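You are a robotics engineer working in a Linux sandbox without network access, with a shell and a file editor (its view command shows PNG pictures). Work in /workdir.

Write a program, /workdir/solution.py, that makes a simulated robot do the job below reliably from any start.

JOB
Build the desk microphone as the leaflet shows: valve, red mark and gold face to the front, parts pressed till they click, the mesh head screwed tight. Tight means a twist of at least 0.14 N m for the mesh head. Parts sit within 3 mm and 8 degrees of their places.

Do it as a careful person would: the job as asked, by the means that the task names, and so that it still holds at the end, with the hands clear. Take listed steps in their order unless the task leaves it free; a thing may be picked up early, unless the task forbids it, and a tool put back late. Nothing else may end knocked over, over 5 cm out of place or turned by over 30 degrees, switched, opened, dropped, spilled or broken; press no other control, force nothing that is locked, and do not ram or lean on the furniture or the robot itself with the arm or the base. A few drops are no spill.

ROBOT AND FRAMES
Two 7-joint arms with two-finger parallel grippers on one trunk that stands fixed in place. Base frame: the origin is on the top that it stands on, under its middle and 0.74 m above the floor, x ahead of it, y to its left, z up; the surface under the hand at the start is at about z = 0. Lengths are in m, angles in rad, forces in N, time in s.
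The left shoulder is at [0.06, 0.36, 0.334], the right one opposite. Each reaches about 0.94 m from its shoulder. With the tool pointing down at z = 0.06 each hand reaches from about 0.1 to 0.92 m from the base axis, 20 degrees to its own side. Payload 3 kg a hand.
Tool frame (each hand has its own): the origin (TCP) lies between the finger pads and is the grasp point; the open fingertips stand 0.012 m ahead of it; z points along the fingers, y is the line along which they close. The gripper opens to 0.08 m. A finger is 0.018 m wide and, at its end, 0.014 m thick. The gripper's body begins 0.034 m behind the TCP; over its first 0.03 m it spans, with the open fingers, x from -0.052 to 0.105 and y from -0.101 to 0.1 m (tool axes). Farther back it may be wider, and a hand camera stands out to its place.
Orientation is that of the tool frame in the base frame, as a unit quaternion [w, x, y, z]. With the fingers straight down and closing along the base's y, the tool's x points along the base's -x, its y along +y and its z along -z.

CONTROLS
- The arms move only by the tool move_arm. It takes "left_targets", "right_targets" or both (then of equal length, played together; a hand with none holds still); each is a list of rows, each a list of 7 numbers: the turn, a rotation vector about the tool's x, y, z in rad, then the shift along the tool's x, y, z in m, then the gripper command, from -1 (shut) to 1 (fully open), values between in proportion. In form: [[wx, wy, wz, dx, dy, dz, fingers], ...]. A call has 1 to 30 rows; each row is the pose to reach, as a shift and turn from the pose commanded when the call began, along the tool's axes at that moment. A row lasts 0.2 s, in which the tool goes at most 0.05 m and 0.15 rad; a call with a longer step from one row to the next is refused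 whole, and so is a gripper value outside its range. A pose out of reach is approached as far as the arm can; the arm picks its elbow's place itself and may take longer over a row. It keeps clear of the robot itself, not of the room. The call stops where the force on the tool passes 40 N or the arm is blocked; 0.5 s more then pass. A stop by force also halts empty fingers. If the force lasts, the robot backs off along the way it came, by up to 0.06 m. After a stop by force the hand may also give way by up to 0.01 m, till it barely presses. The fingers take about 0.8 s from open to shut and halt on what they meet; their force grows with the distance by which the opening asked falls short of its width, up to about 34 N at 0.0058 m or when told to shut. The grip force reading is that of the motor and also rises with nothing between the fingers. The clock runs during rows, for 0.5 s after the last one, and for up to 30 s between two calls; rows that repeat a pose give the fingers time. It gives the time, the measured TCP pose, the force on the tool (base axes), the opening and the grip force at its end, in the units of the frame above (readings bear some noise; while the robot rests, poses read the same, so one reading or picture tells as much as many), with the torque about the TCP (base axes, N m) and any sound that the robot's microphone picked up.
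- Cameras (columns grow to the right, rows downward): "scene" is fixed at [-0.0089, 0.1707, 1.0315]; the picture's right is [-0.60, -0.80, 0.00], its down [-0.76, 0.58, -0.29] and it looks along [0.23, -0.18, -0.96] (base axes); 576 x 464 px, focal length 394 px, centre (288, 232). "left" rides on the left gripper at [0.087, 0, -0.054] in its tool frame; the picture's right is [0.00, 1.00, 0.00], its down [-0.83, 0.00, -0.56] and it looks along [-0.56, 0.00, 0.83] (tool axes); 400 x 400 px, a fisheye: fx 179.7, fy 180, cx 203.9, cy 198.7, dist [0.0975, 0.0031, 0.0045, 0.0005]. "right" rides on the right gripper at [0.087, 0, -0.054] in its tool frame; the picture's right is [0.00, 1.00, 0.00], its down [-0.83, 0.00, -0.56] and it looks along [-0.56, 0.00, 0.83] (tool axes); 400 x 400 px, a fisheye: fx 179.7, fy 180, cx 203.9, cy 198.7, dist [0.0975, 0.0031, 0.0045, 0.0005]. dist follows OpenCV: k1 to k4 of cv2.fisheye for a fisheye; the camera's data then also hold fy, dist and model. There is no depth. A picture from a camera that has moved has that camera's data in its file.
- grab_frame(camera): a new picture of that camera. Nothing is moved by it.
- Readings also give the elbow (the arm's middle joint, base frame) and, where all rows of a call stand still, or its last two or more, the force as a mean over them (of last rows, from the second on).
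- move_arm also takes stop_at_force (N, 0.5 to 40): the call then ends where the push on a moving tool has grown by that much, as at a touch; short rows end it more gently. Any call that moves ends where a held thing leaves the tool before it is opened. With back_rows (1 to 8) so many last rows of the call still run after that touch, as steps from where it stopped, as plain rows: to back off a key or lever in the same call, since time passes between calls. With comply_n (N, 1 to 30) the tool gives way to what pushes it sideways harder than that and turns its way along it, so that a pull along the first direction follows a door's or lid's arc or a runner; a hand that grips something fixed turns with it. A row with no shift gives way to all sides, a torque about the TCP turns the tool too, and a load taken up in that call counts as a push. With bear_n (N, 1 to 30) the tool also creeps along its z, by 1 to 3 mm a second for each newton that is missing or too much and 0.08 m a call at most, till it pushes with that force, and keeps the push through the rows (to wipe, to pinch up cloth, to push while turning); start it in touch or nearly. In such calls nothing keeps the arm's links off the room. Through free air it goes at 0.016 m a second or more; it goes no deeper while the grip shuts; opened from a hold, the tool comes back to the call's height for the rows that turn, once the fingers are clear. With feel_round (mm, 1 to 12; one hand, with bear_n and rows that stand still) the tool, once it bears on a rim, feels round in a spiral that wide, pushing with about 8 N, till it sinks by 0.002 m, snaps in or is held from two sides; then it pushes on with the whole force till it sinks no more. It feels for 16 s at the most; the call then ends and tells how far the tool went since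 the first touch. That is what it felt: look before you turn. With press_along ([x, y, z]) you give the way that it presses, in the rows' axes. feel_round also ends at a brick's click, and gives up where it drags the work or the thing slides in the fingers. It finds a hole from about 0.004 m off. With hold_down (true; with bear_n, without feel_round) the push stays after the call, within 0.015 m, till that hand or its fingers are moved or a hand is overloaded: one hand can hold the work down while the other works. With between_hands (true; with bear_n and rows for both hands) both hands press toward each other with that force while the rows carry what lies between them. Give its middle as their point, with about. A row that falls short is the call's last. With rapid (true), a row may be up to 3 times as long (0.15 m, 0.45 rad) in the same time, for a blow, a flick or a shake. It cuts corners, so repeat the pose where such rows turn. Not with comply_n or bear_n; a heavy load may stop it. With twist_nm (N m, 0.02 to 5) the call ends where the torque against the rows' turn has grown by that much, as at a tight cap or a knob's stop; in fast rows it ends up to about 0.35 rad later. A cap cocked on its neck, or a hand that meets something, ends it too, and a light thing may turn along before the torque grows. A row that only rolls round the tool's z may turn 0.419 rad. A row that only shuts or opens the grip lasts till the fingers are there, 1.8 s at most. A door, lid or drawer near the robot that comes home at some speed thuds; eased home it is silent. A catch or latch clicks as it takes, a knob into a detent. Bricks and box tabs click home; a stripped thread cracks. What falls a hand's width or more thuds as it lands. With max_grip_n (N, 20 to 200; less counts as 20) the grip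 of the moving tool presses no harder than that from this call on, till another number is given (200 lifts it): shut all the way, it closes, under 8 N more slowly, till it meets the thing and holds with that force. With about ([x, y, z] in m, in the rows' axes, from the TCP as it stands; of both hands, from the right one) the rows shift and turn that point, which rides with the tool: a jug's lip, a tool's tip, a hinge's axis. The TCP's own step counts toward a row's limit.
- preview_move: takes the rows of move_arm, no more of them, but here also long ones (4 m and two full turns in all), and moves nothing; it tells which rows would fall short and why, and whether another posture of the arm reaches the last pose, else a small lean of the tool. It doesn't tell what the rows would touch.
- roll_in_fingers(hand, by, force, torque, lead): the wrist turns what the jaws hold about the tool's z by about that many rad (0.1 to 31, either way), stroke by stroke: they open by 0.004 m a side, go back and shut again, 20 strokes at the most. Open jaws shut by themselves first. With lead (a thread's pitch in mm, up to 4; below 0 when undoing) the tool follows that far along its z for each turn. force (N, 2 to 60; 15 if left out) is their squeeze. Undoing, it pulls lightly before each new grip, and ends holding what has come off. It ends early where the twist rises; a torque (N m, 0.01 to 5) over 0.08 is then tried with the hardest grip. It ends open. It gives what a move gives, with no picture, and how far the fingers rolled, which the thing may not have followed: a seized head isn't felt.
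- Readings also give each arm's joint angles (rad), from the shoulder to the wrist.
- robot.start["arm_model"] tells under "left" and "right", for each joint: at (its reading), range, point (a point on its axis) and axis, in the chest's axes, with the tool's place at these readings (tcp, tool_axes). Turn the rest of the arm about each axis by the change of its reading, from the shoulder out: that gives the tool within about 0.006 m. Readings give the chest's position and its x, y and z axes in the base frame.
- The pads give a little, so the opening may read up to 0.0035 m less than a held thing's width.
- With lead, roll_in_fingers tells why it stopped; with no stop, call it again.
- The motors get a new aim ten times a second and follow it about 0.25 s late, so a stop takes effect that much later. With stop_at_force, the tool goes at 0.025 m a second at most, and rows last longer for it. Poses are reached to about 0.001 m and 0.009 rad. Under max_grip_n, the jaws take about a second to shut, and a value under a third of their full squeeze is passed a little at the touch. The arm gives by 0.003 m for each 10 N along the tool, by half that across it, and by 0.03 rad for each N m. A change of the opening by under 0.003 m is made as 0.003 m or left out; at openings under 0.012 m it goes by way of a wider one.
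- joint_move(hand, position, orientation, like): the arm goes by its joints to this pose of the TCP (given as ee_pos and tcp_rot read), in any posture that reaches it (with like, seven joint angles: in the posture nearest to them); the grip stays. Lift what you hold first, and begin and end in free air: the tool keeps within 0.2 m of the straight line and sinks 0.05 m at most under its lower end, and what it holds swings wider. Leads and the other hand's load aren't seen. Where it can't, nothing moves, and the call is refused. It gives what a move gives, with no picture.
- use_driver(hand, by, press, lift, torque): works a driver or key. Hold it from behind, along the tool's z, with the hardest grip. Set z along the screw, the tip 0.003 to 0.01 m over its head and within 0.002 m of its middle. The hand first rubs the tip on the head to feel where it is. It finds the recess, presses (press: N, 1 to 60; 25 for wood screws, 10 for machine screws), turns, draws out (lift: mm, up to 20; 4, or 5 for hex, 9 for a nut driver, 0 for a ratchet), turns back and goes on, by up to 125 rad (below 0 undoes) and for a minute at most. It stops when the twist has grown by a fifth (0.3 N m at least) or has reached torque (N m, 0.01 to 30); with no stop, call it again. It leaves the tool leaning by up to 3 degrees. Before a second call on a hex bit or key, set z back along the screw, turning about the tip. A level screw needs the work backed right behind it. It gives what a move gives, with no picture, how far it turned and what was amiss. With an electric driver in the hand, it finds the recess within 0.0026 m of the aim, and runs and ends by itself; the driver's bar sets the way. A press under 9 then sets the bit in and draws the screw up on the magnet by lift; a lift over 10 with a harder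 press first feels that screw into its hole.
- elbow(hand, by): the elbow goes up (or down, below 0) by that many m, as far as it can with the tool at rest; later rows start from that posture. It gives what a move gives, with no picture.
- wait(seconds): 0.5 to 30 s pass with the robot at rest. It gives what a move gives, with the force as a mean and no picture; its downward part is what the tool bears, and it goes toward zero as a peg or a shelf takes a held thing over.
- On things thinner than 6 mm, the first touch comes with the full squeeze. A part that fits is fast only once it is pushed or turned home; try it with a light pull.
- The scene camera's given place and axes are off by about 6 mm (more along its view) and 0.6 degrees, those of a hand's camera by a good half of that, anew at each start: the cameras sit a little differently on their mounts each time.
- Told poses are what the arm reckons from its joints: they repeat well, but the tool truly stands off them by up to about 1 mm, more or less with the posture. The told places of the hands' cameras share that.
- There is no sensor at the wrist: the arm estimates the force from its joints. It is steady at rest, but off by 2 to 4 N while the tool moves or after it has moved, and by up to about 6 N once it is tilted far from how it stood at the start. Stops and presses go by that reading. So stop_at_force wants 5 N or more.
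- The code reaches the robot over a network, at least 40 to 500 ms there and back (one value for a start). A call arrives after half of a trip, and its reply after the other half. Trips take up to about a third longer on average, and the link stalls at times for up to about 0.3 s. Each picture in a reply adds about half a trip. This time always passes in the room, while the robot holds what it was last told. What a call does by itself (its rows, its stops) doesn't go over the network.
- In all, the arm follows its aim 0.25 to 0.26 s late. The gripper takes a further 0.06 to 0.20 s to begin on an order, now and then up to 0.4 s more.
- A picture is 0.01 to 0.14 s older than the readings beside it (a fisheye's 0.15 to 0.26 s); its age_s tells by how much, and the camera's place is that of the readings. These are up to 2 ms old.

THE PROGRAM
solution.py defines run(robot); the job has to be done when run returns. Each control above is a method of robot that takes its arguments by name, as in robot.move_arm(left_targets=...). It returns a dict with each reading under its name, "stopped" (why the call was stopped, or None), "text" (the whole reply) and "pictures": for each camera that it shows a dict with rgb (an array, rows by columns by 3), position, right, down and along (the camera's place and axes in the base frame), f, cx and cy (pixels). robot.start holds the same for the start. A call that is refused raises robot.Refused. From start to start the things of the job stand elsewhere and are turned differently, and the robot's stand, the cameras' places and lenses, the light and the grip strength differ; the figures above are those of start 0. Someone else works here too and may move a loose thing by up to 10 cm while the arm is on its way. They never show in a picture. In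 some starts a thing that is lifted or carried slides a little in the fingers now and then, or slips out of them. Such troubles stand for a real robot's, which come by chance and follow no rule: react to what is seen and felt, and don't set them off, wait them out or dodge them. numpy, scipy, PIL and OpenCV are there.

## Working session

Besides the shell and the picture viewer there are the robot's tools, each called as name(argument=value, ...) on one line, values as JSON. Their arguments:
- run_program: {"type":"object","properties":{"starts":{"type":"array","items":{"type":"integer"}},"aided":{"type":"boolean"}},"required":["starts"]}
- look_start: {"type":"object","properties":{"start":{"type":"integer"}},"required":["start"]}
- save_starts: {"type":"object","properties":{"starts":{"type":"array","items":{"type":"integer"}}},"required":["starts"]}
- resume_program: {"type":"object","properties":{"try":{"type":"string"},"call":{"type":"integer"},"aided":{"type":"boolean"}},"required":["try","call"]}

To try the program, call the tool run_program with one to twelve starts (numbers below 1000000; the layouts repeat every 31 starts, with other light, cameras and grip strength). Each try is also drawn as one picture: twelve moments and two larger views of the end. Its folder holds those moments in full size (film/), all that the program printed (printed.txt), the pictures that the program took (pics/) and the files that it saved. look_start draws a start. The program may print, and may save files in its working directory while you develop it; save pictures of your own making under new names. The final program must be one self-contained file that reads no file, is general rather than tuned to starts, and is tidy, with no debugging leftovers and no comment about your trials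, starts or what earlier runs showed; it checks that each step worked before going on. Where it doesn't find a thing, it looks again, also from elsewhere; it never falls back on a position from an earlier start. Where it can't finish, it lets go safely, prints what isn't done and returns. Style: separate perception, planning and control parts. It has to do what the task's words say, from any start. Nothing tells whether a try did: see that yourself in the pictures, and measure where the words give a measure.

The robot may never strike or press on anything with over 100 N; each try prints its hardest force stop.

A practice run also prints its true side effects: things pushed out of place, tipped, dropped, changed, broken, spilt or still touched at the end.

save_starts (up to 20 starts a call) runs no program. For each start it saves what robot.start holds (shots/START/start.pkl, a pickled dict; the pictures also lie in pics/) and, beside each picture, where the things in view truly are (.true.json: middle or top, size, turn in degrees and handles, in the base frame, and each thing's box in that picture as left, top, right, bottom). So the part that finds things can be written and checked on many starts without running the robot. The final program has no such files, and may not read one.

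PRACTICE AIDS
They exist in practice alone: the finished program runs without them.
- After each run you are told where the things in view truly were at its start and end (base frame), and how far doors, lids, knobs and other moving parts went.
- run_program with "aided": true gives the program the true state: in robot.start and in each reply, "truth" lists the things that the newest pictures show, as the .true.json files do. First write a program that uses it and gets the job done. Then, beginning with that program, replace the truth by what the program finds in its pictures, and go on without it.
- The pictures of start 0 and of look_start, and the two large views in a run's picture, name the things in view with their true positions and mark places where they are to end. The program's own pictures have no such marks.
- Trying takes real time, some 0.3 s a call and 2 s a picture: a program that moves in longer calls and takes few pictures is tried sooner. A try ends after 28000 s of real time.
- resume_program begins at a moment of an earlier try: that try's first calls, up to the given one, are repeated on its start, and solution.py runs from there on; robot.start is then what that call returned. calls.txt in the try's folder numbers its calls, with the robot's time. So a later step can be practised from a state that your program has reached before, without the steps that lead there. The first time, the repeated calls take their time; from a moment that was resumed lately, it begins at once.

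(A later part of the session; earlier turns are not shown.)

View /workdir/dev/m.png

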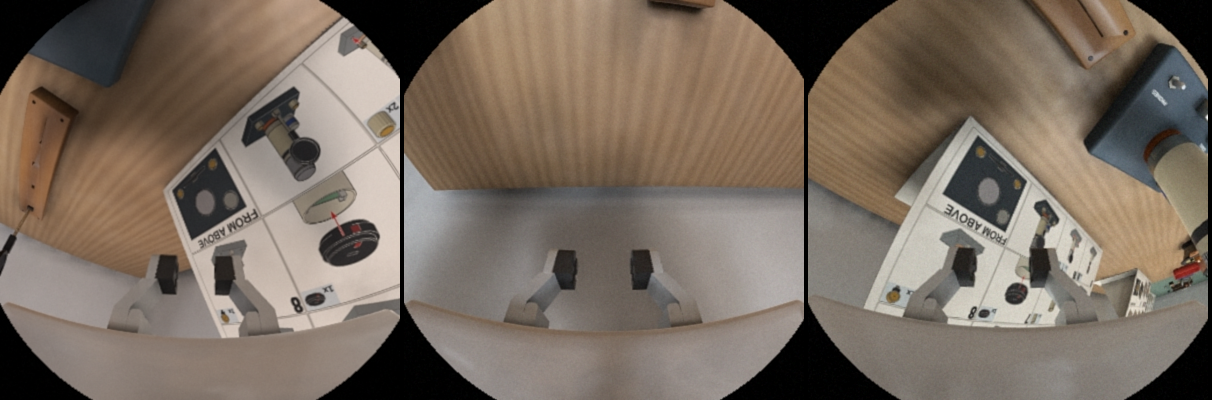

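```bash
cd /workdir && wc -l src/* && grep -n "def \|^class " src/6_job.py src/3_perception.py
```

```text
    28 src/0_head.py
   225 src/1_geometry.py
   224 src/2_kit.py
   392 src/3_perception.py
   465 src/4_planning.py
   173 src/5_control.py
  1008 src/6_job.py
  2515 total
src/6_job.py:14:class Bench:
src/6_job.py:17:    def __init__(self):
src/6_job.py:26:    def find(self, thing, place):
src/6_job.py:31:    def lose(self, thing):
src/6_job.py:39:    def place(self, thing):
src/6_job.py:42:    def seat(self, part):
src/6_job.py:45:    def slot(self, part):
src/6_job.py:48:    def shape(self, thing):
src/6_job.py:55:    def missing(self):
src/6_job.py:59:    def lying(self, part):
src/6_job.py:63:    def bodies(self, *without):
src/6_job.py:67:    def surroundings(self, *without):
src/6_job.py:71:    def obstacles(self, *without):
src/6_job.py:85:class Pilot:
src/6_job.py:90:    def __init__(self, rig, bench):
src/6_job.py:93:    def space(self, arm):
src/6_job.py:100:    def free_space(self, arm, gap, *without):
src/6_job.py:104:    def travel(self, arm, posture):
src/6_job.py:111:    def rest(self, arm):
src/6_job.py:115:    def take_turn(self, arm):
src/6_job.py:119:    def approach(self, arm, stroke):
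src/6_job.py:131:    def reach(self, arm, tool):
src/6_job.py:144:class Scout:
src/6_job.py:153:    def __init__(self, pilot):
src/6_job.py:157:    def survey(self):
src/6_job.py:171:    def note_rack(self, place):
src/6_job.py:175:    def find_landmarks(self):
src/6_job.py:192:    def calibrate(self, arm):
src/6_job.py:209:    def peek(self, target, earlier=(), headings=range(0, 360, 45), arms=()):
src/6_job.py:230:    def look(self, arm):
src/6_job.py:235:    def search(self, things, views):
src/6_job.py:252:    def locate_missing(self, views=()):
src/6_job.py:271:    def start_afresh(self):
src/6_job.py:283:    def drop_moved(self, view, target=None):
src/6_job.py:302:    def check_things(self, view, target=None):
src/6_job.py:308:    def see_standing(self, arm, part):
src/6_job.py:325:    def see_between_fingers(self, arm, part):
src/6_job.py:333:    def see_face(self, arm, part):
src/6_job.py:343:    def see_load(self, arm, view, margin):
src/6_job.py:364:    def see_seat(self, arm, part, view):
src/6_job.py:378:    def see_turn(self, arm, place):
src/6_job.py:384:    def see_fitted(self, arm, part):
src/6_job.py:394:class Fitter:
src/6_job.py:401:    def __init__(self, scout):
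src/6_job.py:408:    def install(self, part):
src/6_job.py:423:    def note_fall(self):
src/6_job.py:431:    def transfer(self, part, holds, source, targets):
src/6_job.py:433:        def spaces(arm, hold):
src/6_job.py:440:    def fetch(self, part):
src/6_job.py:458:    def righting(self, lying, source, spots):
src/6_job.py:475:    def stand_up(self, lying):
src/6_job.py:496:    def return_to_slot(self, lying, target):
src/6_job.py:512:    def pick(self, part, plan):
src/6_job.py:536:    def grasp(self, arm, part, hold, grip, low):
src/6_job.py:563:    def gap_fits(arm, hold):
src/6_job.py:566:    def holds_on(self):
src/6_job.py:569:    def check_hold(self):
src/6_job.py:573:    def check_grip(self):
src/6_job.py:583:    def take_anew(self, reason):
src/6_job.py:589:    def stroke_to(self, target):
src/6_job.py:594:    def put_down(self, places=()):
src/6_job.py:617:    def free_spots(self):
src/6_job.py:620:    def touch_down(self, low):
src/6_job.py:632:    def give_up(self):
src/6_job.py:644:    def set_in(self, part):
src/6_job.py:671:    def line_up(self, part, home):
src/6_job.py:685:    def height_over(self, home):
src/6_job.py:688:    def lower(self, part, home):
src/6_job.py:710:    def gauge(self, part, home):
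src/6_job.py:724:    def probe(self, part, home):
src/6_job.py:736:    def turn_to_front(self, height):
src/6_job.py:755:    def press(self, part, home, due):
src/6_job.py:768:    def fasten(self, part, home, due):
src/6_job.py:781:    def cap(self, above_thread):
src/6_job.py:791:    def let_go(self, rise):
src/6_job.py:801:class HeadDriver:
src/6_job.py:817:    def __init__(self, scout):
src/6_job.py:824:    def tighten(self):
src/6_job.py:849:    def popped(self):
src/6_job.py:853:    def off_axis(self):
src/6_job.py:857:    def tool_at(self, angle, along=0.0, down=0.0):
src/6_job.py:860:    def spin(self, angle, **offsets):
src/6_job.py:867:    def touch(self, angle, side):
src/6_job.py:879:    def feel_axis(self):
src/6_job.py:897:    def line_up(self):
src/6_job.py:908:    def grip(self):
src/6_job.py:915:    def relatch(self):
src/6_job.py:925:    def screw(self):
src/6_job.py:935:    def stroke(self, angle):
src/6_job.py:960:    def check_mark(self):
src/6_job.py:973:def persist(step, *arguments, tries=8):
src/6_job.py:985:def run(robot):
src/3_perception.py:10:class View:
src/3_perception.py:13:    def __init__(self, picture, mount=np.eye(4), blockers=()):
src/3_perception.py:24:    def eye(self):
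src/3_perception.py:27:    def behind(self, bodies):
src/3_perception.py:33:    def remounted(self, correction):
src/3_perception.py:37:    def colours(self):
src/3_perception.py:47:    def bench_weights(self):
src/3_perception.py:53:    def likeness(self, colour):
src/3_perception.py:55:        def density(colour):
src/3_perception.py:61:    def project(self, points, camera=None):
src/3_perception.py:71:    def covers(self, pixels):
src/3_perception.py:76:    def sees(self, points, own=()):
src/3_perception.py:83:    def outline(self, body, spacing=4):
src/3_perception.py:92:    def normals(self, points, directions):
src/3_perception.py:96:    def nearest_edges(self, pixels, normals, reach):
src/3_perception.py:111:def sample(image, pixels, method=cv2.INTER_LINEAR):
src/3_perception.py:117:class Fit:
src/3_perception.py:126:    def merit(self):
src/3_perception.py:130:def freedom(x=0.0, y=0.0, z=0.0, roll=0.0, pitch=0.0, yaw=0.0, axes=np.eye(4)):
src/3_perception.py:136:def fit(views, body, free, mount_free=freedom(), reaches=(4, 3, 2, 1.5, 1.5), marks=()):
src/3_perception.py:143:    def arranged(amounts):
src/3_perception.py:147:    def misfit(amounts):
src/3_perception.py:177:def fit_mount(views, foot, pads):
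src/3_perception.py:189:def colour_map(views, thing):
src/3_perception.py:200:def plan_filter(thing, yaw):
src/3_perception.py:211:def colour_peaks(views, thing, others, count):
src/3_perception.py:222:def has_room(thing, place, others):
src/3_perception.py:233:def nearest_views(views, body, count=4):
src/3_perception.py:241:def marked_turn(views, place):
src/3_perception.py:260:def steadied(place, before):
src/3_perception.py:266:def best_turn(views, thing, place, free=freedom(2 * MM, 2 * MM, yaw=0.1), reaches=(3, 2)):
src/3_perception.py:275:def settled(views, thing, place):
src/3_perception.py:291:def count_close(views, place):
src/3_perception.py:296:def fit_near(view, thing, place):
src/3_perception.py:305:def fit_held(view, load, tool, slide=np.eye(4), free=(1 * MM, 0.3 * MM, 0.7 * MM, 0.002, 0.008, 0.002)):
src/3_perception.py:312:def fit_slid(view, load, tool):
src/3_perception.py:320:def in_slot(part, rack):
src/3_perception.py:324:def filled_rack(place):
src/3_perception.py:330:def search_rack(views):
src/3_perception.py:339:def fit_along_rack(view, body):
src/3_perception.py:346:def fit_racked(view, part, place):
src/3_perception.py:358:def fit_dropped_back(views, part, rack):
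src/3_perception.py:375:def search(views, things, others, rack=None):
```

```bash
cd /workdir && sed -n 1,400p src/6_job.py
```

```text
# ======================================================================================
# The job
# ======================================================================================

LOOSE_PARTS = [part for part in STEPS if not part.slot]
MOVABLE = [FOOT, *LOOSE_PARTS, *FALLEN]

# Stand-ins for what has not been found yet.
UNSEEN_PARTS = Body([Block(250, -50, 0, 85, 440, 880)])
UNSEEN_LEAFLET = Body([Block(560, 0, 0, 266, 380, 1200)])
UNSEEN_RACK = Body([Block(315, -400, 0, 180, 60, 220), *(solid.moved(standing(0.315, -0.255)) for solid in ROOM)])


class Bench:
    """What is known of the things on the bench."""

    def __init__(self):
        self.places = {}        # of the things that stand on the bench or in the rack
        self.fitted = {}        # poses of the parts on the microphone, in the foot's frame
        self.last_seen = {}     # for things whose place is lost: near where to look first
        self.fell = set()       # parts that may have fallen over
        self.latches = 0        # how many should be heard to hold, with the parts fitted so far
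        self.held = None
        self.foot_moved = False

    def find(self, thing, place):
        self.places[thing] = place
        self.last_seen.pop(thing.itself, None)
        self.foot_moved &= thing is not FOOT

    def lose(self, thing):
        """Notes that a thing is no longer where it stood."""
        self.last_seen[thing.itself] = self.places[thing][:3, 3]
        if thing is FOOT:
            self.foot_moved = True
        else:
            del self.places[thing]

    def place(self, thing):
        return self.places[FOOT] @ self.fitted[thing] if thing in self.fitted else self.places[thing]

    def seat(self, part):
        return self.places[FOOT] @ pose(np.array(part.seat) * MM)

    def slot(self, part):
        return in_slot(part, self.places[RACK])

    def shape(self, thing):
        """The thing as it now looks: the foot comes with the parts on it."""
        if thing is not FOOT:
            return thing
        return replace(FOOT, solids=FOOT.solids + [solid.moved(place) for part, place in self.fitted.items()
                                                   for solid in part.solids])

    def missing(self):
        known = [thing.itself for thing in (*self.places, *self.fitted, self.held) if thing]
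        return [FOOT] * self.foot_moved + [part for part in STEPS if part not in known]

    def lying(self, part):
        """The part's fallen form if it does not stand upright, else None."""
        return next((thing for thing in FALLEN if thing.part is part and thing in self.places), None)

    def bodies(self, *without):
        left_out = (*without, *self.fitted) if FOOT in without else without
        return [thing.at(self.place(thing)) for thing in (*self.places, *self.fitted) if thing not in left_out]

    def surroundings(self, *without):
        room = Body(ROOM, self.places[RACK]) if RACK in self.places else UNSEEN_RACK
        return self.bodies(*without) + [Body([solid], room.pose) for solid in room.solids]

    def obstacles(self, *without):
        bodies = self.surroundings(*without)
        if LEAFLET not in self.places:
            bodies.append(UNSEEN_LEAFLET)
        if self.missing():
            bodies.append(UNSEEN_PARTS)
        if RACK in self.places and (SCREEN in self.missing() or len(self.fitted) < STEPS.index(SCREEN)):
            bodies.append(Body(SCREEN_BERTH, self.slot(SCREEN)))
        if self.foot_moved:
            top = self.shape(FOOT).at(np.eye(4)).bounds()[1][2]
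            bodies.append(Body([Round(0, 0, 0, top / MM, 160)], self.places[FOOT]))
        return bodies


class Pilot:
    """Takes the arms about, clear of everything on the bench."""

    SLIDE_ROOM = 15 * MM

    def __init__(self, rig, bench):
        self.arms, self.bench = rig.arms, bench

    def space(self, arm):
        """The arm's room as things stand. A held part gets room below it, in case it slides."""
        other, load = self.arms[other_hand(arm.hand)], arm.load
        if load:
            load = Body(load.solids + [solid.moved(pose(-UP * self.SLIDE_ROOM)) for solid in load.solids], load.pose)
        return Space(arm.hand, self.bench.obstacles(), other.joints, arm.opening, load, arm.barred)

    def free_space(self, arm, gap, *without):
        """The room of the bare arm once it has the bench to itself."""
        return Space(arm.hand, self.bench.obstacles(*without), REST_POSTURE, gap, barred=arm.barred)

    def travel(self, arm, posture):
        path = self.space(arm).route(arm.joints, posture)
        path = fake_drop(self, arm, path)  #DEV
        stopped = arm.follow(path) if path else REFUSED
        if stopped:
            raise Trouble(f"the {arm.hand} arm did not get through: {brief(stopped)}")

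    def rest(self, arm):
        if np.abs(arm.joints - REST_POSTURE).max() > 0.1:
            self.travel(arm, REST_POSTURE)

    def take_turn(self, arm):
        """Clears the bench for one arm."""
        self.rest(self.arms[other_hand(arm.hand)])

    def approach(self, arm, stroke):
        """Goes to the top of a stroke. One that cannot be got to is barred for later plans."""
        if stroke.posture is None:
            raise Trouble(f"the {arm.hand} arm has no room for that move")
        self.take_turn(arm)
        try:
            self.travel(arm, stroke.posture)
        except Trouble as trouble:
            if REFUSED in str(trouble):
                arm.barred.append(stroke.low)
            raise

    def reach(self, arm, tool):
        """Goes to a tool pose if it is clear. Returns whether it got there."""
        stroke = best_stroke(self.space(arm), tool, 0, arm.joints, least=0)
        if stroke.posture is None:
            return False
        try:
            self.travel(arm, stroke.posture)
        except Trouble as trouble:
            log('TROUBLE', trouble)  #DEV
            return False
        return True


class Scout:
    """Finds the things with the hands' cameras and keeps the bench's record of them true."""

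    OVERVIEWS = ({"right": (0.24, -0.22), "left": (0.24, 0.18)}, {"right": (0.27, -0.32), "left": (0.27, 0.02)})
    CALIBRATION_LOOKS = ((0.19, 0, 25, 20), (0.19, 70, 25, 25), (0.17, 140, 20, 15), (0.23, 70, 10, 5),
                         (0.17, -30, 35, 30), (0.2, 105, 15, 15), (0.2, 35, 30, 10), (0.22, -60, 20, 20))
    SEARCH_SPOTS = [np.array([x, y, 0.02]) for x in (0.16, 0.34) for y in (0.22, -0.04, -0.3)]
    ACROSS_RACK = (0, 15, -15, 180, 165, -165)  # headings from which the flat parts show their faces

    def __init__(self, pilot):
        self.pilot, self.arms, self.bench = pilot, pilot.arms, pilot.bench
        self.fruitless = Counter()  # searches of the whole bench that did not turn up a thing

    def survey(self):
        """Measures both cameras and finds everything."""
        overviews = self.find_landmarks()
        views = [view for arm in self.arms.values() for view in self.calibrate(arm)]
        views += [View(view.picture, arm.mount, view.blockers) for arm, view in overviews]
        rack = filled_rack(self.bench.places[RACK])
        if view := self.peek(carried(rack.pose, UP * 0.03), headings=self.ACROSS_RACK):
            views.append(view)
            rack.pose = fit_along_rack(view, rack).pose
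        found = fit(nearest_views(views, rack), rack, freedom(3 * MM, 1 * MM, yaw=0.003))
        log('rack', rack.pose, found.pose, found.support)  #DEV
        self.note_rack(found.pose)
        self.locate_missing(views)

    def note_rack(self, place):
        self.bench.places[RACK] = place
        self.bench.places.update({part: self.bench.slot(part) for part in STEPS if part.slot})

    def find_landmarks(self):
        """Finds the foot, the leaflet and the rack from high above the bench. Returns the arms' views."""
        overviews = []
        for spots in self.OVERVIEWS:
            for hand, spot in spots.items():
                if self.pilot.reach(arm := self.arms[hand], tool_pose((*spot, 0.31), 0)):
                    overviews.append((arm, arm.look()))
            views = [view for _, view in overviews]
            foot, rack = search(views, [FOOT], ROBOT_BODY).get(FOOT), search_rack(views)
            leaflets = colour_peaks(views, LEAFLET, ROBOT_BODY, 1)
            log('landmarks', *[x for f in (foot, rack) if f for x in (f.pose, f.support)], *(leaflets[0] if leaflets else ()))  #DEV
            if foot and rack and leaflets and min(foot.support, rack.support) > 0.4:
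                self.bench.places.update({FOOT: foot.pose, LEAFLET: leaflets[0][1]})
                self.note_rack(rack.pose)
                return overviews
        raise Trouble("the foot, the rack or the leaflet is not to be seen")

    def calibrate(self, arm):
        """Measures how a hand's camera sits on its mount, from looks at the foot. Returns those views."""
        self.pilot.take_turn(arm)
        foot, views, pads = self.bench.places[FOOT], [], []
        side = -1 if arm.hand == "left" else 1
        for distance, heading, tilt, ahead in self.CALIBRATION_LOOKS:
            tool = look_pose(carried(foot, UP * 0.028), distance, side * heading, tilt, ahead)
            if len(views) < 5 and self.pilot.reach(arm, tool):
                views.append(arm.look())
                pads.append(Body(finger_pads(arm.gap), arm.tool))
        found = fit_mount(views, foot, pads) if len(views) >= 4 else None
        if found: log('calibrated', arm.hand, arm.mount @ found.mount, 'foot', found.pose, found.support, len(views))  #DEV
        if not found or found.support < 0.72:
            raise Trouble(f"the {arm.hand} camera's views of the foot do not agree")
        arm.mount, self.bench.places[FOOT] = arm.mount @ found.mount, found.pose
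        return [view.remounted(found.mount) for view in views]

    def peek(self, target, earlier=(), headings=range(0, 360, 45), arms=()):
        """A slanting view of a point, away from where the earlier views were taken; None if out of reach."""
        in_the_way = [body for body in ROBOT_BODY + self.bench.bodies() if body.distance(target) > 0.015]
        options = []
        for arm in arms or [arm for arm in self.arms.values() if arm.load] or self.arms.values():
            space = Space(arm.hand, self.bench.obstacles(), REST_POSTURE, arm.opening, arm.load)
            for distance, heading, (tilt, ahead) in itertools.product((0.2, 0.28, 0.4), headings, ((25, 20), (40, 25))):
                tool = look_pose(target, distance, heading, tilt, ahead)
                eye = carried(tool, CAMERA[:3, 3])
                if any(body.hides(target[None], eye, 0.005)[0] for body in in_the_way):
                    continue
                stroke = best_stroke(space, tool, 0, arm.joints, least=0)
                repeats = sum(length(view.eye - eye) < 0.08 for view in earlier)
                if stroke.posture is not None:
                    options.append((stroke.cost + 2 * repeats + 20 * distance - tilt / 20, arm, tool))
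        for _, arm, tool in sorted(options, key=lambda option: option[0])[:3]:
            self.pilot.take_turn(arm)
            if self.pilot.reach(arm, tool):
                return self.look(arm)
        return None

    def look(self, arm):
        """A view that knows what the held part hides."""
        view = arm.look()
        return view.behind([Body(arm.load.solids, arm.tool @ arm.load.pose)]) if arm.load else view

    def search(self, things, views):
        """Looks for things all over the bench and notes the places that are sure. Returns the doubtful places."""
        shapes = {self.bench.shape(thing): thing for thing in things}
        shapes.update({thing: thing for thing in FALLEN if thing.part in things and thing.part in self.bench.fell})
        views = [view.behind(self.bench.bodies(*things)) for view in views]
        doubtful = []
        others = ROBOT_BODY + self.bench.surroundings(*things)
        for shape, found in search(views, shapes, others, self.bench.places[RACK]).items():
            log('search', shape.name, found.pose, found.support, found.colour, found.close)  #DEV
            views_needed = 0 if shapes[shape] is FOOT else 2 if shape.itself in self.bench.fell else 1
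            if (found.support >= 0.6 and found.close >= views_needed
                    or found.support >= 0.4 and found.merit >= 0.62 and found.close >= 3):
                self.bench.find(shapes[shape], found.pose)
            elif found.merit >= 0.42:
                doubtful.append(carried(found.pose, UP * 0.03))
        return doubtful

    def locate_missing(self, views=()):
        """Finds every thing whose place is not known: looks closer at doubtful places, then all over the bench."""
        views, visited = list(views), []
        hints = [np.append(self.bench.last_seen[thing][:2], 0.02)
                 for thing in self.bench.missing() if thing in self.bench.last_seen]
        spots = hints + sorted(self.SEARCH_SPOTS, key=lambda spot: sum(length(spot - hint) for hint in hints))
        while self.bench.missing():
            doubtful = self.search(self.bench.missing(), views) if views else []
            targets = [spot for spot in doubtful if sum(length(spot - other) < 0.03 for other in visited) < 3]
            if not targets and self.bench.missing():
                if not spots:
                    self.start_afresh()
                targets = [spots.pop(0)]
            for target in targets:
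                visited.append(target)
                if view := self.peek(target, views):
                    views.append(view)
                    self.drop_moved(view)

    def start_afresh(self):
        """A thing that is nowhere to be seen may have been taken for another one, so all are to be found anew."""
        names = ", ".join(thing.name for thing in self.bench.missing())
        self.bench.fell.update(self.bench.missing())
        self.fruitless[names] += 1
        if self.fruitless[names] > 2:
            raise Defect(f"nowhere to be found: {names}")
        for thing in LOOSE_PARTS + FALLEN:
            if thing in self.bench.places:
                self.bench.lose(thing)
        raise Trouble(f"not to be seen: {names}")

    def drop_moved(self, view, target=None):
        """Refines the target's place and forgets those of things near by that have left them. Returns these things."""
        moved = []
        for thing, place in self.bench.places.items():
            if thing not in MOVABLE or thing is not target and length(place[:3, 3] - view.eye) > 0.3:
                continue
            clear = view.behind(self.bench.bodies(thing) + [part.at(self.bench.place(part))
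                                                            for part in self.bench.fitted if thing is FOOT])
            found = fit_near(clear, thing, place)
            in_sight = found.count >= 20 and clear.sees(carried(place, UP[None] * thing.levels[-1] * MM))[0]
            if thing is target or found.support < 0.3 and in_sight: log('   check', thing.name, found.pose, found.support, found.count)  #DEV
            if thing is target and found.support >= (0.45 if thing is FOOT else 0.33):
                self.bench.places[thing] = best_turn([clear], thing, found.pose) if thing is PLATE else found.pose
            elif thing is target and found.count >= 12 or in_sight and found.support < 0.2:
                moved.append(thing)
        for thing in moved:
            self.bench.lose(thing)
        return [thing.itself for thing in moved]

    def check_things(self, view, target=None):
        """Refines the target's place. Trouble if it or a thing near by has been moved."""
        if moved := self.drop_moved(view, target):
            self.search(moved, [view])
            raise Trouble("no longer in its place: " + ", ".join(thing.name for thing in moved))

    def see_standing(self, arm, part):
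        """Where a part stands that is about to be taken, by a fresh look."""
        view = arm.look()
        note('standing', part=part.name, hand=arm.hand, mount=arm.mount, place=self.bench.places[part])  #DEV
        self.check_things(view, part)
        place = self.bench.places[part]
        if not part.slot:
            return place
        found = fit_racked(view.behind(self.bench.bodies(part)), part, place)
        log('   racked', found.pose, found.support, found.count)  #DEV
        if found.support < 0.3:
            self.bench.lose(part)
            raise Trouble(f"the {part.name} is not in the rack")
        tipped = lean_of(found.pose) > 2 * part.lean + 0.03
        self.bench.places[part] = found.pose if tipped else upright(found.pose, 6 * MM)
        return self.bench.places[part]

    def see_between_fingers(self, arm, part):
        """Like see_standing, from close by. The shallower the view, the less it tells of the part's distance."""
        before, place = self.bench.places[part], self.see_standing(arm, part)
        sight = unit(place[:3, 3] - carried(arm.tool, CAMERA[:3, 3]))
        level, doubt = unit(sight * (1, 1, 0)), 0.4 / (0.4 + sight[2] ** 2)
        place = pose(doubt * ((before - place)[:3, 3] @ level) * level) @ place
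        return steadied(place, before) if part is PLATE else place

    def see_face(self, arm, part):
        """Measures a flat part's place along the rack, which the hand cannot see once it stands over the part."""
        place = self.bench.places[part]
        target = carried(place, UP * part.levels[0] * MM)
        if view := self.peek(target, headings=self.ACROSS_RACK, arms=[arm]):
            found = fit_along_rack(view.behind(self.bench.bodies(part)), part.at(place @ pose(turn=(0, part.lean, 0))))
            log('   face', found.pose, found.support, found.count, view.eye * 1000)  #DEV
            if found.support >= 0.5:
                self.bench.places[part] = pose((found.pose - place)[:3, 3]) @ place

    def see_load(self, arm, view, margin):
        """Notes where the held part sits in the fingers. Returns whether that is about where it was gripped.

        A slide counts as seen if it suits the view better by the margin.
        """
        part = self.bench.held
        note('load', part=part.name, hand=arm.hand, mount=arm.mount, held=arm.load.pose)  #DEV
        log('   TRUE SLIDE', true_slide(arm, part))  #DEV
        found = fit_held(view, arm.gripped, arm.tool)
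        slid = found if part.slot else fit_slid(view, arm.gripped, arm.tool)
        log('   held', found.pose @ inverse(arm.gripped.pose), found.support, 'slid', inverse(found.pose) @ slid.pose, slid.support)  #DEV
        shift, turn = apart(slid.pose, found.pose)
        margin *= 0.7 if shift > 8 * MM else 1
        has_slid = slid.support >= max(found.support + margin, 0.55) and (shift > 2.5 * MM or turn > 0.09)
        if has_slid or found.support >= 0.35:
            arm.load = part.at(slid.pose if has_slid else found.pose)
        if part is PLATE:
            turned = inverse(arm.tool) @ best_turn([view], PLATE, arm.tool @ arm.load.pose)
            arm.load = PLATE.at(steadied(turned, arm.gripped.pose))
        return bool(part.slot) or not has_slid and found.support >= 0.5 - margin

    def see_seat(self, arm, part, view):
        """Where the held part is to end, by a view of the foot and of the part that takes it."""
        view = view.behind([part.at(arm.tool @ arm.load.pose)])
        self.check_things(view, FOOT)
        seat = self.bench.seat(part)
        if part.base:
            base = part.base.at(self.bench.place(part.base))
            view = view.behind(self.bench.bodies(part.base))
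            found = fit([view], base, freedom(0.6 * MM, 0.6 * MM), reaches=(3, 2, 1.5))
            log('   base', part.base.name, pose((found.pose - base.pose)[:3, 3]), found.support, found.count)  #DEV
            if found.support >= 0.5:
                seat = pose((found.pose - base.pose)[:3, 3]) @ seat
        return seat

    def see_turn(self, arm, place):
        """How far the plate that rests at about a place is turned from the front, by a fresh look at its mark."""
        view = arm.look().behind(self.bench.bodies())
        turned = best_turn([view], PLATE, fit_near(view, PLATE, place).pose)
        return turn_of(inverse(self.bench.seat(PLATE)) @ turned)[2]

    def see_fitted(self, arm, part):
        """Whether a part sits in its place on the microphone, as far as a fresh look shows."""
        view = arm.look().behind(self.bench.bodies(part))
        place = self.bench.place(part)
        found = fit([view], part.at(place), freedom(1 * MM, 1 * MM, 2 * MM, yaw=0.03 * part.keyed))
        log('after', inverse(self.bench.seat(part)) @ found.pose, found.support, found.count)  #DEV
        note('after', part=part.name, hand=arm.hand, mount=arm.mount, place=place)  #DEV
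        return found.count < 30 or found.support >= 0.35 and length((found.pose - place)[:3, 3]) < 3 * MM


class Fitter:
    """Takes one part at a time and presses it home."""

    FIRM, HARDEST = 13, 30  # presses: for a part without a latch, and the most for one with (N)
    HEAD_DROP = 2.5 * MM  # the head is let go just above its thread, where it centres itself
    AWKWARD = 6           # a transfer that costs more is split in two if that is easier
```

```bash
cd /workdir && cat src/3_perception.py
```

```text
# ======================================================================================
# Perception
# ======================================================================================

GRID_STEP = 3 * MM
BENCH_GRID = np.dstack(np.meshgrid(np.arange(0, 0.72, GRID_STEP), np.arange(-0.62, 0.46, GRID_STEP), [0],
                                   indexing="ij"))


class View:
    """A picture and its camera. mount takes the camera's told pose to its true one."""

    def __init__(self, picture, mount=np.eye(4), blockers=()):
        axes = np.column_stack([picture["right"], picture["down"], picture["along"]])
        self.pose = pose(picture["position"], Rotation.from_matrix(axes).as_rotvec()) @ mount
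        self.picture, self.mount, self.blockers = picture, mount, list(blockers)
        self.focal = np.array([picture["f"], picture.get("fy", picture["f"])])
        self.centre = np.array([picture["cx"], picture["cy"]])
        self.lens = np.array(picture["dist"]) if picture.get("model") == "fisheye" else None
        self.rgb = np.asarray(picture["rgb"], np.float32) / 255
        self.tones = cv2.GaussianBlur(np.sqrt(self.rgb + 0.01) * 255, (0, 0), 0.7)

    @property
    def eye(self):
        return self.pose[:3, 3]

    def behind(self, bodies):
        """The same view with more bodies in the way."""
        view = copy.copy(self)
        view.blockers = self.blockers + list(bodies)
        return view

    def remounted(self, correction):
        return View(self.picture, self.mount @ correction, self.blockers)

    @cached_property
    def colours(self):
        """Light, warmth and greenness of each pixel, less those of the bench."""
        red, green, blue = cv2.split(np.log(cv2.GaussianBlur(self.rgb, (0, 0), 0.8) + 0.03))
        colours = cv2.merge([(red + green + blue) / 3, red - blue, green - (red + blue) / 2])
        pixels = self.project(BENCH_GRID[40:150:4, 80:320:4].reshape(-1, 3))
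        pixels = pixels[self.covers(pixels)]
        bench = sample(colours, pixels[None])[0] if len(pixels) > 50 else colours[100:300:4, 100:300:4].reshape(-1, 3)
        return colours - np.median(bench[bench[:, 1] >= np.median(bench[:, 1])], 0)

    @cached_property
    def bench_weights(self):
        """How much the view counts at each point of the bench's grid."""
        coarse = BENCH_GRID[2::4, 2::4] + UP * 0.03
        seen = self.sees(coarse.reshape(-1, 3)).reshape(coarse.shape[:2])
        return cv2.resize(seen / length(coarse - self.eye) ** 2, BENCH_GRID.shape[1::-1])

    def likeness(self, colour):
        """For each pixel, the chance that it shows this colour rather than the bench or anything else."""
        def density(colour):
            mean, spread = np.array(colour, np.float32).T
            return np.exp(-0.5 * (((self.colours - mean) / spread) ** 2).sum(-1)) / spread.prod()
        own = density(colour)
        return own / (own + density(BENCH_COLOUR) + 10)

    def project(self, points, camera=None):
        camera = self.pose if camera is None else camera
        local = (points - camera[:3, 3]) @ camera[:3, :3]
        if self.lens is None:
            return self.centre + self.focal * local[..., :2] / np.maximum(local[..., 2:], 1e-6)
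        radius = length(local[..., :2]) + 1e-12
        angle = np.arctan2(radius, local[..., 2])
        bent = angle * (1 + np.polyval([*self.lens[::-1], 0], angle ** 2))
        return self.centre + self.focal * local[..., :2] * (bent / radius)[..., None]

    def covers(self, pixels):
        size = np.array(self.rgb.shape[1::-1])
        inside = ((pixels > 3) & (pixels < size - 4)).all(-1)
        return inside if self.lens is None else inside & (length(pixels - self.centre) < 205)

    def sees(self, points, own=()):
        """Which points are in the picture, clear of the blockers and not behind the bodies they lie on."""
        seen = self.covers(self.project(points))
        for body, grow in [(body, 1.5 * MM) for body in self.blockers] + [(body, -0.15 * MM) for body in own]:
            seen &= ~body.hides(points, self.eye, grow)
        return seen

    def outline(self, body, spacing=4):
        """The body's visible edges, a point every few pixels: points and directions in its own frame."""
        eye = carried(inverse(body.pose), self.eye)
        edges = [solid.edges(eye, spacing * length(eye - solid.pose[:3, 3]) / self.focal[0])
                 for solid in body.solids if solid.show]
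        points, directions = (np.vstack(column) for column in zip(*edges))
        seen = self.sees(carried(body.pose, points), [body])
        return points[seen], directions[seen]

    def normals(self, points, directions):
        along = unit(self.project(points + 0.1 * MM * directions) - self.project(points))
        return np.stack([-along[..., 1], along[..., 0]], -1)

    def nearest_edges(self, pixels, normals, reach):
        """The strongest edge within reach of each pixel along its normal, and a weight for it."""
        steps = np.arange(-reach - 1, reach + 1.01, 0.25)
        lines = pixels[:, None] + normals[:, None] * steps[:, None]
        aside = normals[:, None, ::-1] * (1, -1)
        tones = sum(sample(self.tones, lines + k * aside, cv2.INTER_CUBIC) for k in (-1, 0, 1)) / 3
        slope, steps = length(tones[:, 4:] - tones[:, :-4]), steps[3:-3]
        before, here, after = slope[:, :-2], slope[:, 1:-1], slope[:, 2:]
        merit = np.where((here >= before) & (here > after), here * np.exp(-(steps / reach) ** 2), 0)
        best = np.arange(len(pixels)), merit.argmax(1)
        curvature = np.minimum(before[best] - 2 * here[best] + after[best], -1e-6)
        offset = steps[best[1]] + np.clip(0.125 * (before[best] - after[best]) / curvature, -0.25, 0.25)
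        return pixels + normals * offset[:, None], np.clip((here[best] - 3) / 9, 0, 1) * (merit[best] > 0)


def sample(image, pixels, method=cv2.INTER_LINEAR):
    """The image's values at a two-dimensional array of pixels."""
    return cv2.remap(image, pixels.astype(np.float32), None, method, borderMode=cv2.BORDER_REPLICATE)


@dataclass
class Fit:
    pose: np.ndarray
    mount: np.ndarray   # further correction of the camera's pose
    support: float      # share of the visible edge points that the pictures bear out
    count: int          # number of visible edge points
    colour: float = 0   # how well the colours suit
    close: int = 0      # how many near views from the side took part

    @property
    def merit(self):
        return self.support + self.colour / 2


def freedom(x=0.0, y=0.0, z=0.0, roll=0.0, pitch=0.0, yaw=0.0, axes=np.eye(4)):
    """How far a pose may well be off: one row for each way in which it may shift or turn."""
    rows = np.diag([x, y, z, roll, pitch, yaw]) @ np.kron(np.eye(2), axes[:3, :3].T)
    return rows[rows.any(1)]


def fit(views, body, free, mount_free=freedom(), reaches=(4, 3, 2, 1.5, 1.5), marks=()):
    """Moves a body, and the camera on its mount, until the body's edges meet those in the views.

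    marks are further pairs of a view and a body in it whose place is known.
    """
    amounts = np.zeros(len(free) + len(mount_free))

    def arranged(amounts):
        mount = amounts[len(free):] @ mount_free
        return nudged(body.pose, amounts[:len(free)] @ free), pose(mount[:3], mount[3:])

    def misfit(amounts):
        place, mount = arranged(amounts)
        return np.concatenate([
            ((view.project(carried(place if shape is body else shape.pose, points), view.pose @ mount) - found)
             * normals).sum(1) for view, shape, points, found, normals, _ in matches])

    for reach in reaches:
        (place, mount), matches = arranged(amounts), []
        for view, shape in [(view, body) for view in views] + list(marks):
            seen_as = view.pose @ inverse(view.pose @ mount) @ (place if shape is body else shape.pose)
            points, directions = view.outline(Body(shape.solids, seen_as))
            if len(points):
                outer = carried(seen_as, points)
                normals = view.normals(outer, directions @ seen_as[:3, :3].T)
                found, weights = view.nearest_edges(view.project(outer), normals, reach)
                matches.append((view, shape, points, found, normals, weights))
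        if not matches:
            return Fit(body.pose, np.eye(4), 0.0, 0)
        errors, weights = misfit(amounts), np.concatenate([match[-1] for match in matches])
        slopes = np.column_stack([(misfit(amounts + step) - errors) / 0.01 for step in 0.01 * np.eye(len(amounts))])
        change = np.zeros_like(amounts)
        for _ in range(8):
            trust = weights / (1 + ((errors + slopes @ change) / (0.3 * reach)) ** 2)
            change = -np.linalg.solve(slopes.T @ (slopes * trust[:, None]) + np.eye(len(amounts)),
                                      slopes.T @ (trust * errors) + amounts)
        amounts = amounts + change
    borne_out = (np.abs(misfit(amounts)) < 0.9) * np.minimum(2 * weights, 1)
    return Fit(*arranged(amounts), float(borne_out.sum() / (len(weights) + 5)), len(weights))


def fit_mount(views, foot, pads):
    """Fits the foot and the camera's mount together, to views from several sides and the finger pads in them."""
    free, loose = freedom(4 * MM, 4 * MM, yaw=0.03), freedom(4 * MM, 4 * MM, 4 * MM, 0.007, 0.007, 0.007)
    mount = np.eye(4)
    for solids, reaches, known in ((FOOT.solids[:1], (12, 8, 6, 4, 3), []), (FOOT.solids, (3, 2, 1.5, 1.5), []),
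                                   (FOOT.solids, (4, 3, 2, 1.5, 1.5), pads)):
        marks = [(View(view.picture, view.mount @ mount), body) for view, body in zip(views, known)]
        found = fit([view.remounted(mount) for view in views], Body(solids, foot), free, loose, reaches, marks)
        foot, mount = found.pose, mount @ found.mount
    return replace(found, mount=mount)


def colour_map(views, thing):
    """Over the bench's grid, how much the views show of a thing's colour at its levels."""
    total, weights = np.zeros(BENCH_GRID.shape[:2]), np.ones(BENCH_GRID.shape[:2])
    for view in views:
        likeness = view.likeness(thing.colour)
        for level in thing.levels:
            total += view.bench_weights * sample(likeness, view.project(BENCH_GRID + UP * level * MM))
            weights += view.bench_weights
    return total / weights


def plan_filter(thing, yaw):
    """A filter for colour maps: the mean over the thing's plan less that over a band around it."""
    plan = thing.solids[0]
    count = int((length(plan.extent) + length(plan.pose[:2, 3])) / GRID_STEP) + 5
    steps = np.arange(-count, count + 1) * GRID_STEP
    points = np.dstack(np.meshgrid(steps, steps, [plan.pose[2, 3]], indexing="ij"))
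    distance = Body([plan], standing(0, 0, yaw)).distance(points)
    inside, band = distance < 1 * MM, (distance > 3 * MM) & (distance < 12 * MM)
    return inside / inside.sum() - band / band.sum()


def colour_peaks(views, thing, others, count):
    """The likeliest places of a standing thing by its colour, clear of the other bodies: (score, pose)."""
    picture, yaws = colour_map(views, thing), np.radians(thing.yaws)
    scores = np.array([cv2.filter2D(picture, -1, plan_filter(thing, yaw)) for yaw in yaws])
    best = scores.max(0)
    rows, columns = np.nonzero((best == cv2.dilate(best, np.ones((7, 7)))) & (best > 0.05))
    peaks = sorted(((best[i, j], standing(*BENCH_GRID[i, j, :2], yaws[scores[:, i, j].argmax()]))
                    for i, j in zip(rows, columns)), key=lambda peak: -peak[0])
    return [(score, place) for score, place in peaks[:40] if has_room(thing, place, others)][:count]


def has_room(thing, place, others):
    """Whether a thing can be at a place, given the other bodies.

    A tube may stand over a small thing, and a fallen part may have pushed one away.
    """
    plan, middle = thing.solids[0], place[:3, 3] + UP * 8 * MM
    small = 0.6 * plan.radius if isinstance(thing, Fallen) else getattr(plan, "hole", 0)
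    return all(body.distance(middle) > 0.5 * plan.extent[:2].min() for body in others
               if body.solids[0].extent[:2].max() > small)


def nearest_views(views, body, count=4):
    """The best views of a body, all from one camera: the two arms differ a little in where they think they are."""
    middle = np.mean(body.bounds(), 0)
    seeing = [view for view in views if view.sees(middle[None])[0]] or views
    seeing = sorted(seeing, key=lambda view: length(view.eye - middle))
    return [view for view in seeing if view.picture["camera"] == seeing[0].picture["camera"]][:count]


def marked_turn(views, place):
    """The plate's pose turned to where its red marks show, or None if they do not."""
    yaws = np.radians(np.arange(0, 360, 2))
    marks = np.vstack([carried(place @ standing(0, 0, yaw), RED_MARKS) for yaw in yaws])
    total, seen = np.zeros(len(marks)), np.zeros(len(marks))
    for view in views:
        visible = view.sees(marks, [PLATE.at(place)])
        redness = sample(view.colours, view.project(marks)[None])[0] @ (0, 1, -2)
        total, seen = total + visible * np.maximum(redness, 0), seen + visible
    redness = (total / np.maximum(seen, 1)).reshape(len(yaws), -1).sum(1)
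    log('   redness', float(redness.max()))  #DEV
    if redness.max() < 0.8:
        return None
    peak = yaws[np.convolve(np.tile(redness, 3), np.ones(9), "same")[len(yaws):-len(yaws)].argmax()]
    offsets = wrapped(yaws - peak)
    weights = np.maximum(redness - 0.4 * redness.max(), 0) * (np.abs(offsets) < 0.4)
    return place @ standing(0, 0, peak + weights @ offsets / (weights.sum() + 1e-9))


def steadied(place, before):
    """The plate's pose with its earlier turn, unless that has clearly changed: shallow views tell it badly."""
    yaw = turn_of(inverse(place) @ before)[2]
    return place @ standing(0, 0, yaw) if abs(yaw) < 0.11 else place


def best_turn(views, thing, place, free=freedom(2 * MM, 2 * MM, yaw=0.1), reaches=(3, 2)):
    """The pose turned about its upright axis the way that suits the pictures best."""
    if thing is PLATE:
        return place if (turned := marked_turn(views, place)) is None else turned
    fits = [fit(views, thing.at(place @ standing(0, 0, yaw)), free, reaches=reaches)
            for yaw in np.radians(np.arange(0, 360, thing.turn_step))]
    return max(fits, key=lambda found: found.support).pose


def settled(views, thing, place):
    """The fit of a thing that stands roughly at a place, turned any way."""
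    views, free = nearest_views(views, thing.at(place)), freedom(5 * MM, 5 * MM, yaw=0.05 * thing.keyed)
    if isinstance(thing, Fallen) and thing.keyed:
        place = best_turn(views, thing, place, freedom(5 * MM, 5 * MM, yaw=0.15), reaches=(8, 6, 4, 3, 2))
        starts = [place @ standing(shift * MM, 0, yaw) for shift in range(-8, 9, 4) for yaw in (0, math.pi)]
        place = max((fit(views, thing.at(start), free) for start in starts), key=lambda found: found.support).pose
    else:
        unturned = Body(thing.solids[:2] if thing is FRAME else thing.solids, place)
        place = best_turn(views, thing, fit(views, unturned, free, reaches=(8, 6, 4, 3)).pose)
    found = fit(views, thing.at(place), free, reaches=(3, 2, 1.5))
    if thing is PLATE and marked_turn(views, found.pose) is None:
        found.support /= 2
    return replace(found, close=count_close(views, place))


def count_close(views, place):
    sights = [view.eye - place[:3, 3] for view in views]
    return sum(length(sight) < 0.33 and unit(sight)[2] < 0.94 for sight in sights)


def fit_near(view, thing, place):
    """The fit of a thing that should stand within a few millimetres of a place."""
    found = fit([view], thing.at(place), freedom(2 * MM, 2 * MM, yaw=0.03 * thing.keyed))
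    if found.support >= 0.6:
        return found
    wider = fit([view], thing.at(place), freedom(4 * MM, 4 * MM, yaw=0.05 * thing.keyed), reaches=(8, 6, 4, 3, 2, 1.5))
    return wider if wider.support > max(found.support + 0.1, 0.5) else found


def fit_held(view, load, tool, slide=np.eye(4), free=(1 * MM, 0.3 * MM, 0.7 * MM, 0.002, 0.008, 0.002)):
    """The fit of a held body, in the tool's frame."""
    body = Body([solid.moved(load.pose) for solid in load.solids], tool @ slide)
    found = fit([view], body, freedom(*free, axes=tool))
    return replace(found, pose=inverse(tool) @ found.pose @ load.pose)


def fit_slid(view, load, tool):
    """The fit of a held body that may have slid down the pads and swung between them."""
    slides = [pose(turn=(0, swing, 0)) @ pose(-drop * load.pose[:3, 2])
              for drop in np.arange(0, 28, 3) * MM for swing in np.radians([0, 6, -6, 12, -12, 19, -19, 26, -26])]
    return max((fit_held(view, load, tool, slide, (1 * MM, 0.3 * MM, 1.5 * MM, 0.002, 0.04, 0.002))
                for slide in slides), key=lambda found: found.support)


def in_slot(part, rack):
    return rack @ pose(np.array(part.slot) * MM)


def filled_rack(place):
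    """The rack with the parts in it that show its place best."""
    parts = [solid.moved(in_slot(part, np.eye(4))) for part in (BOARD, CAPSULE, SCREEN) for solid in part.solids]
    return Body(RACK.solids + parts, place)


def search_rack(views):
    """Finds the rack by the green board in it. Returns the best fit, or None."""
    racks = [filled_rack(standing(*(place[:2, 3] - np.array(BOARD.slot[:2]) * MM)))
             for _, place in colour_peaks(views, BOARD, ROBOT_BODY, 4)]
    fits = [fit(nearest_views(views, rack), rack, freedom(8 * MM, 8 * MM, yaw=0.003), reaches=(8, 6, 4, 3, 2))
            for rack in racks]
    return max(fits, key=lambda found: found.support, default=None)


def fit_along_rack(view, body):
    """The fit of the rack or a part in it to a view of its front or back."""
    fits = [fit([view], Body(body.solids, body.pose @ pose((0, shift * MM, 0))),
                freedom(1 * MM, 3 * MM, axes=body.pose), reaches=(3, 2, 1.5, 1.5)) for shift in range(-9, 10, 3)]
    return max(fits, key=lambda found: found.support)


def fit_racked(view, part, place):
    """The fit of a part in its slot. Unless it shows well as it should stand, it may lean any way."""
    free = freedom(1.5 * MM, (0.4 if part.hold.flat else 1.5) * MM, pitch=0.005 + 0.6 * part.lean, axes=place)
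    found = fit([view], part.at(place @ pose(turn=(0, part.lean, 0))), free, reaches=(5, 4, 3, 2, 1.5, 1.5))
    if found.support >= 0.4:
        return found
    free = freedom(1 * MM, 1 * MM, roll=0.03, pitch=0.03, axes=place)
    return max((fit([view], part.at(place @ pose(turn=(roll, pitch, 0))), free, reaches=(8, 6, 4, 3, 2, 1.5))
                for roll, pitch in itertools.product(np.linspace(-0.12, 0.12, 5), repeat=2)),
               key=lambda found: found.support)


def fit_dropped_back(views, part, rack):
    """The fit of a part that has dropped back into its slot, or else stands on edge there, rolled either way."""
    slot, middle = in_slot(part, rack) @ pose(turn=(0, part.lean, 0)), pose(UP * part.levels[0] * MM)
    views = nearest_views(views, part.at(slot @ middle))
    found = fit(views, part.at(slot), freedom(1.5 * MM, 1.5 * MM, roll=0.02, pitch=0.02), reaches=(6, 4, 3, 2, 1.5))
    found.colour = 0.4
    if found.support < 0.7:
        free = freedom(2 * MM, 4 * MM, 3 * MM, 0.08, 0.02, 0.03)
        for shift, roll in itertools.product(np.arange(-24, 25, 8) * MM, np.linspace(-1.2, 1.2, 13)):
            start = slot @ middle @ pose((0, shift, 0), (roll, 0, 0)) @ inverse(middle)
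            for floor in (slot[2, 3], 2 * RACK.solids[0].half[2]):
                body = part.at(raised(start, floor - part.at(start).bounds()[0][2]))
                rolled = replace(fit(views, body, free, reaches=(6, 4, 3, 2, 1.5)), colour=0.1)
                found = max(found, rolled, key=lambda option: option.merit)
    return replace(found, close=count_close(views, slot @ middle))


def search(views, things, others, rack=None):
    """Looks for things anywhere on the bench, clear of the other bodies. Returns a fit for each one seen.

    Some things look alike, so the best matches have the first choice of places.
    """
    options, chosen = [], {}
    for thing in things:
        if thing.slot:
            options.append((thing, fit_dropped_back(views, thing, rack)))
        else:
            peaks = colour_peaks(views, thing, others, 5)
            options += [(thing, replace(settled(views, thing, place), colour=score))
                        for score, place in peaks if score > 0.45 * peaks[0][0]]
    for thing, found in sorted(options, key=lambda option: -option[1].merit):
        rivals = [rival.at(its.pose) for rival, its in chosen.items()]
        if all(rival.itself is not thing.itself for rival in chosen) and has_room(thing, found.pose, rivals):
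            chosen[thing] = found
    return chosen
```

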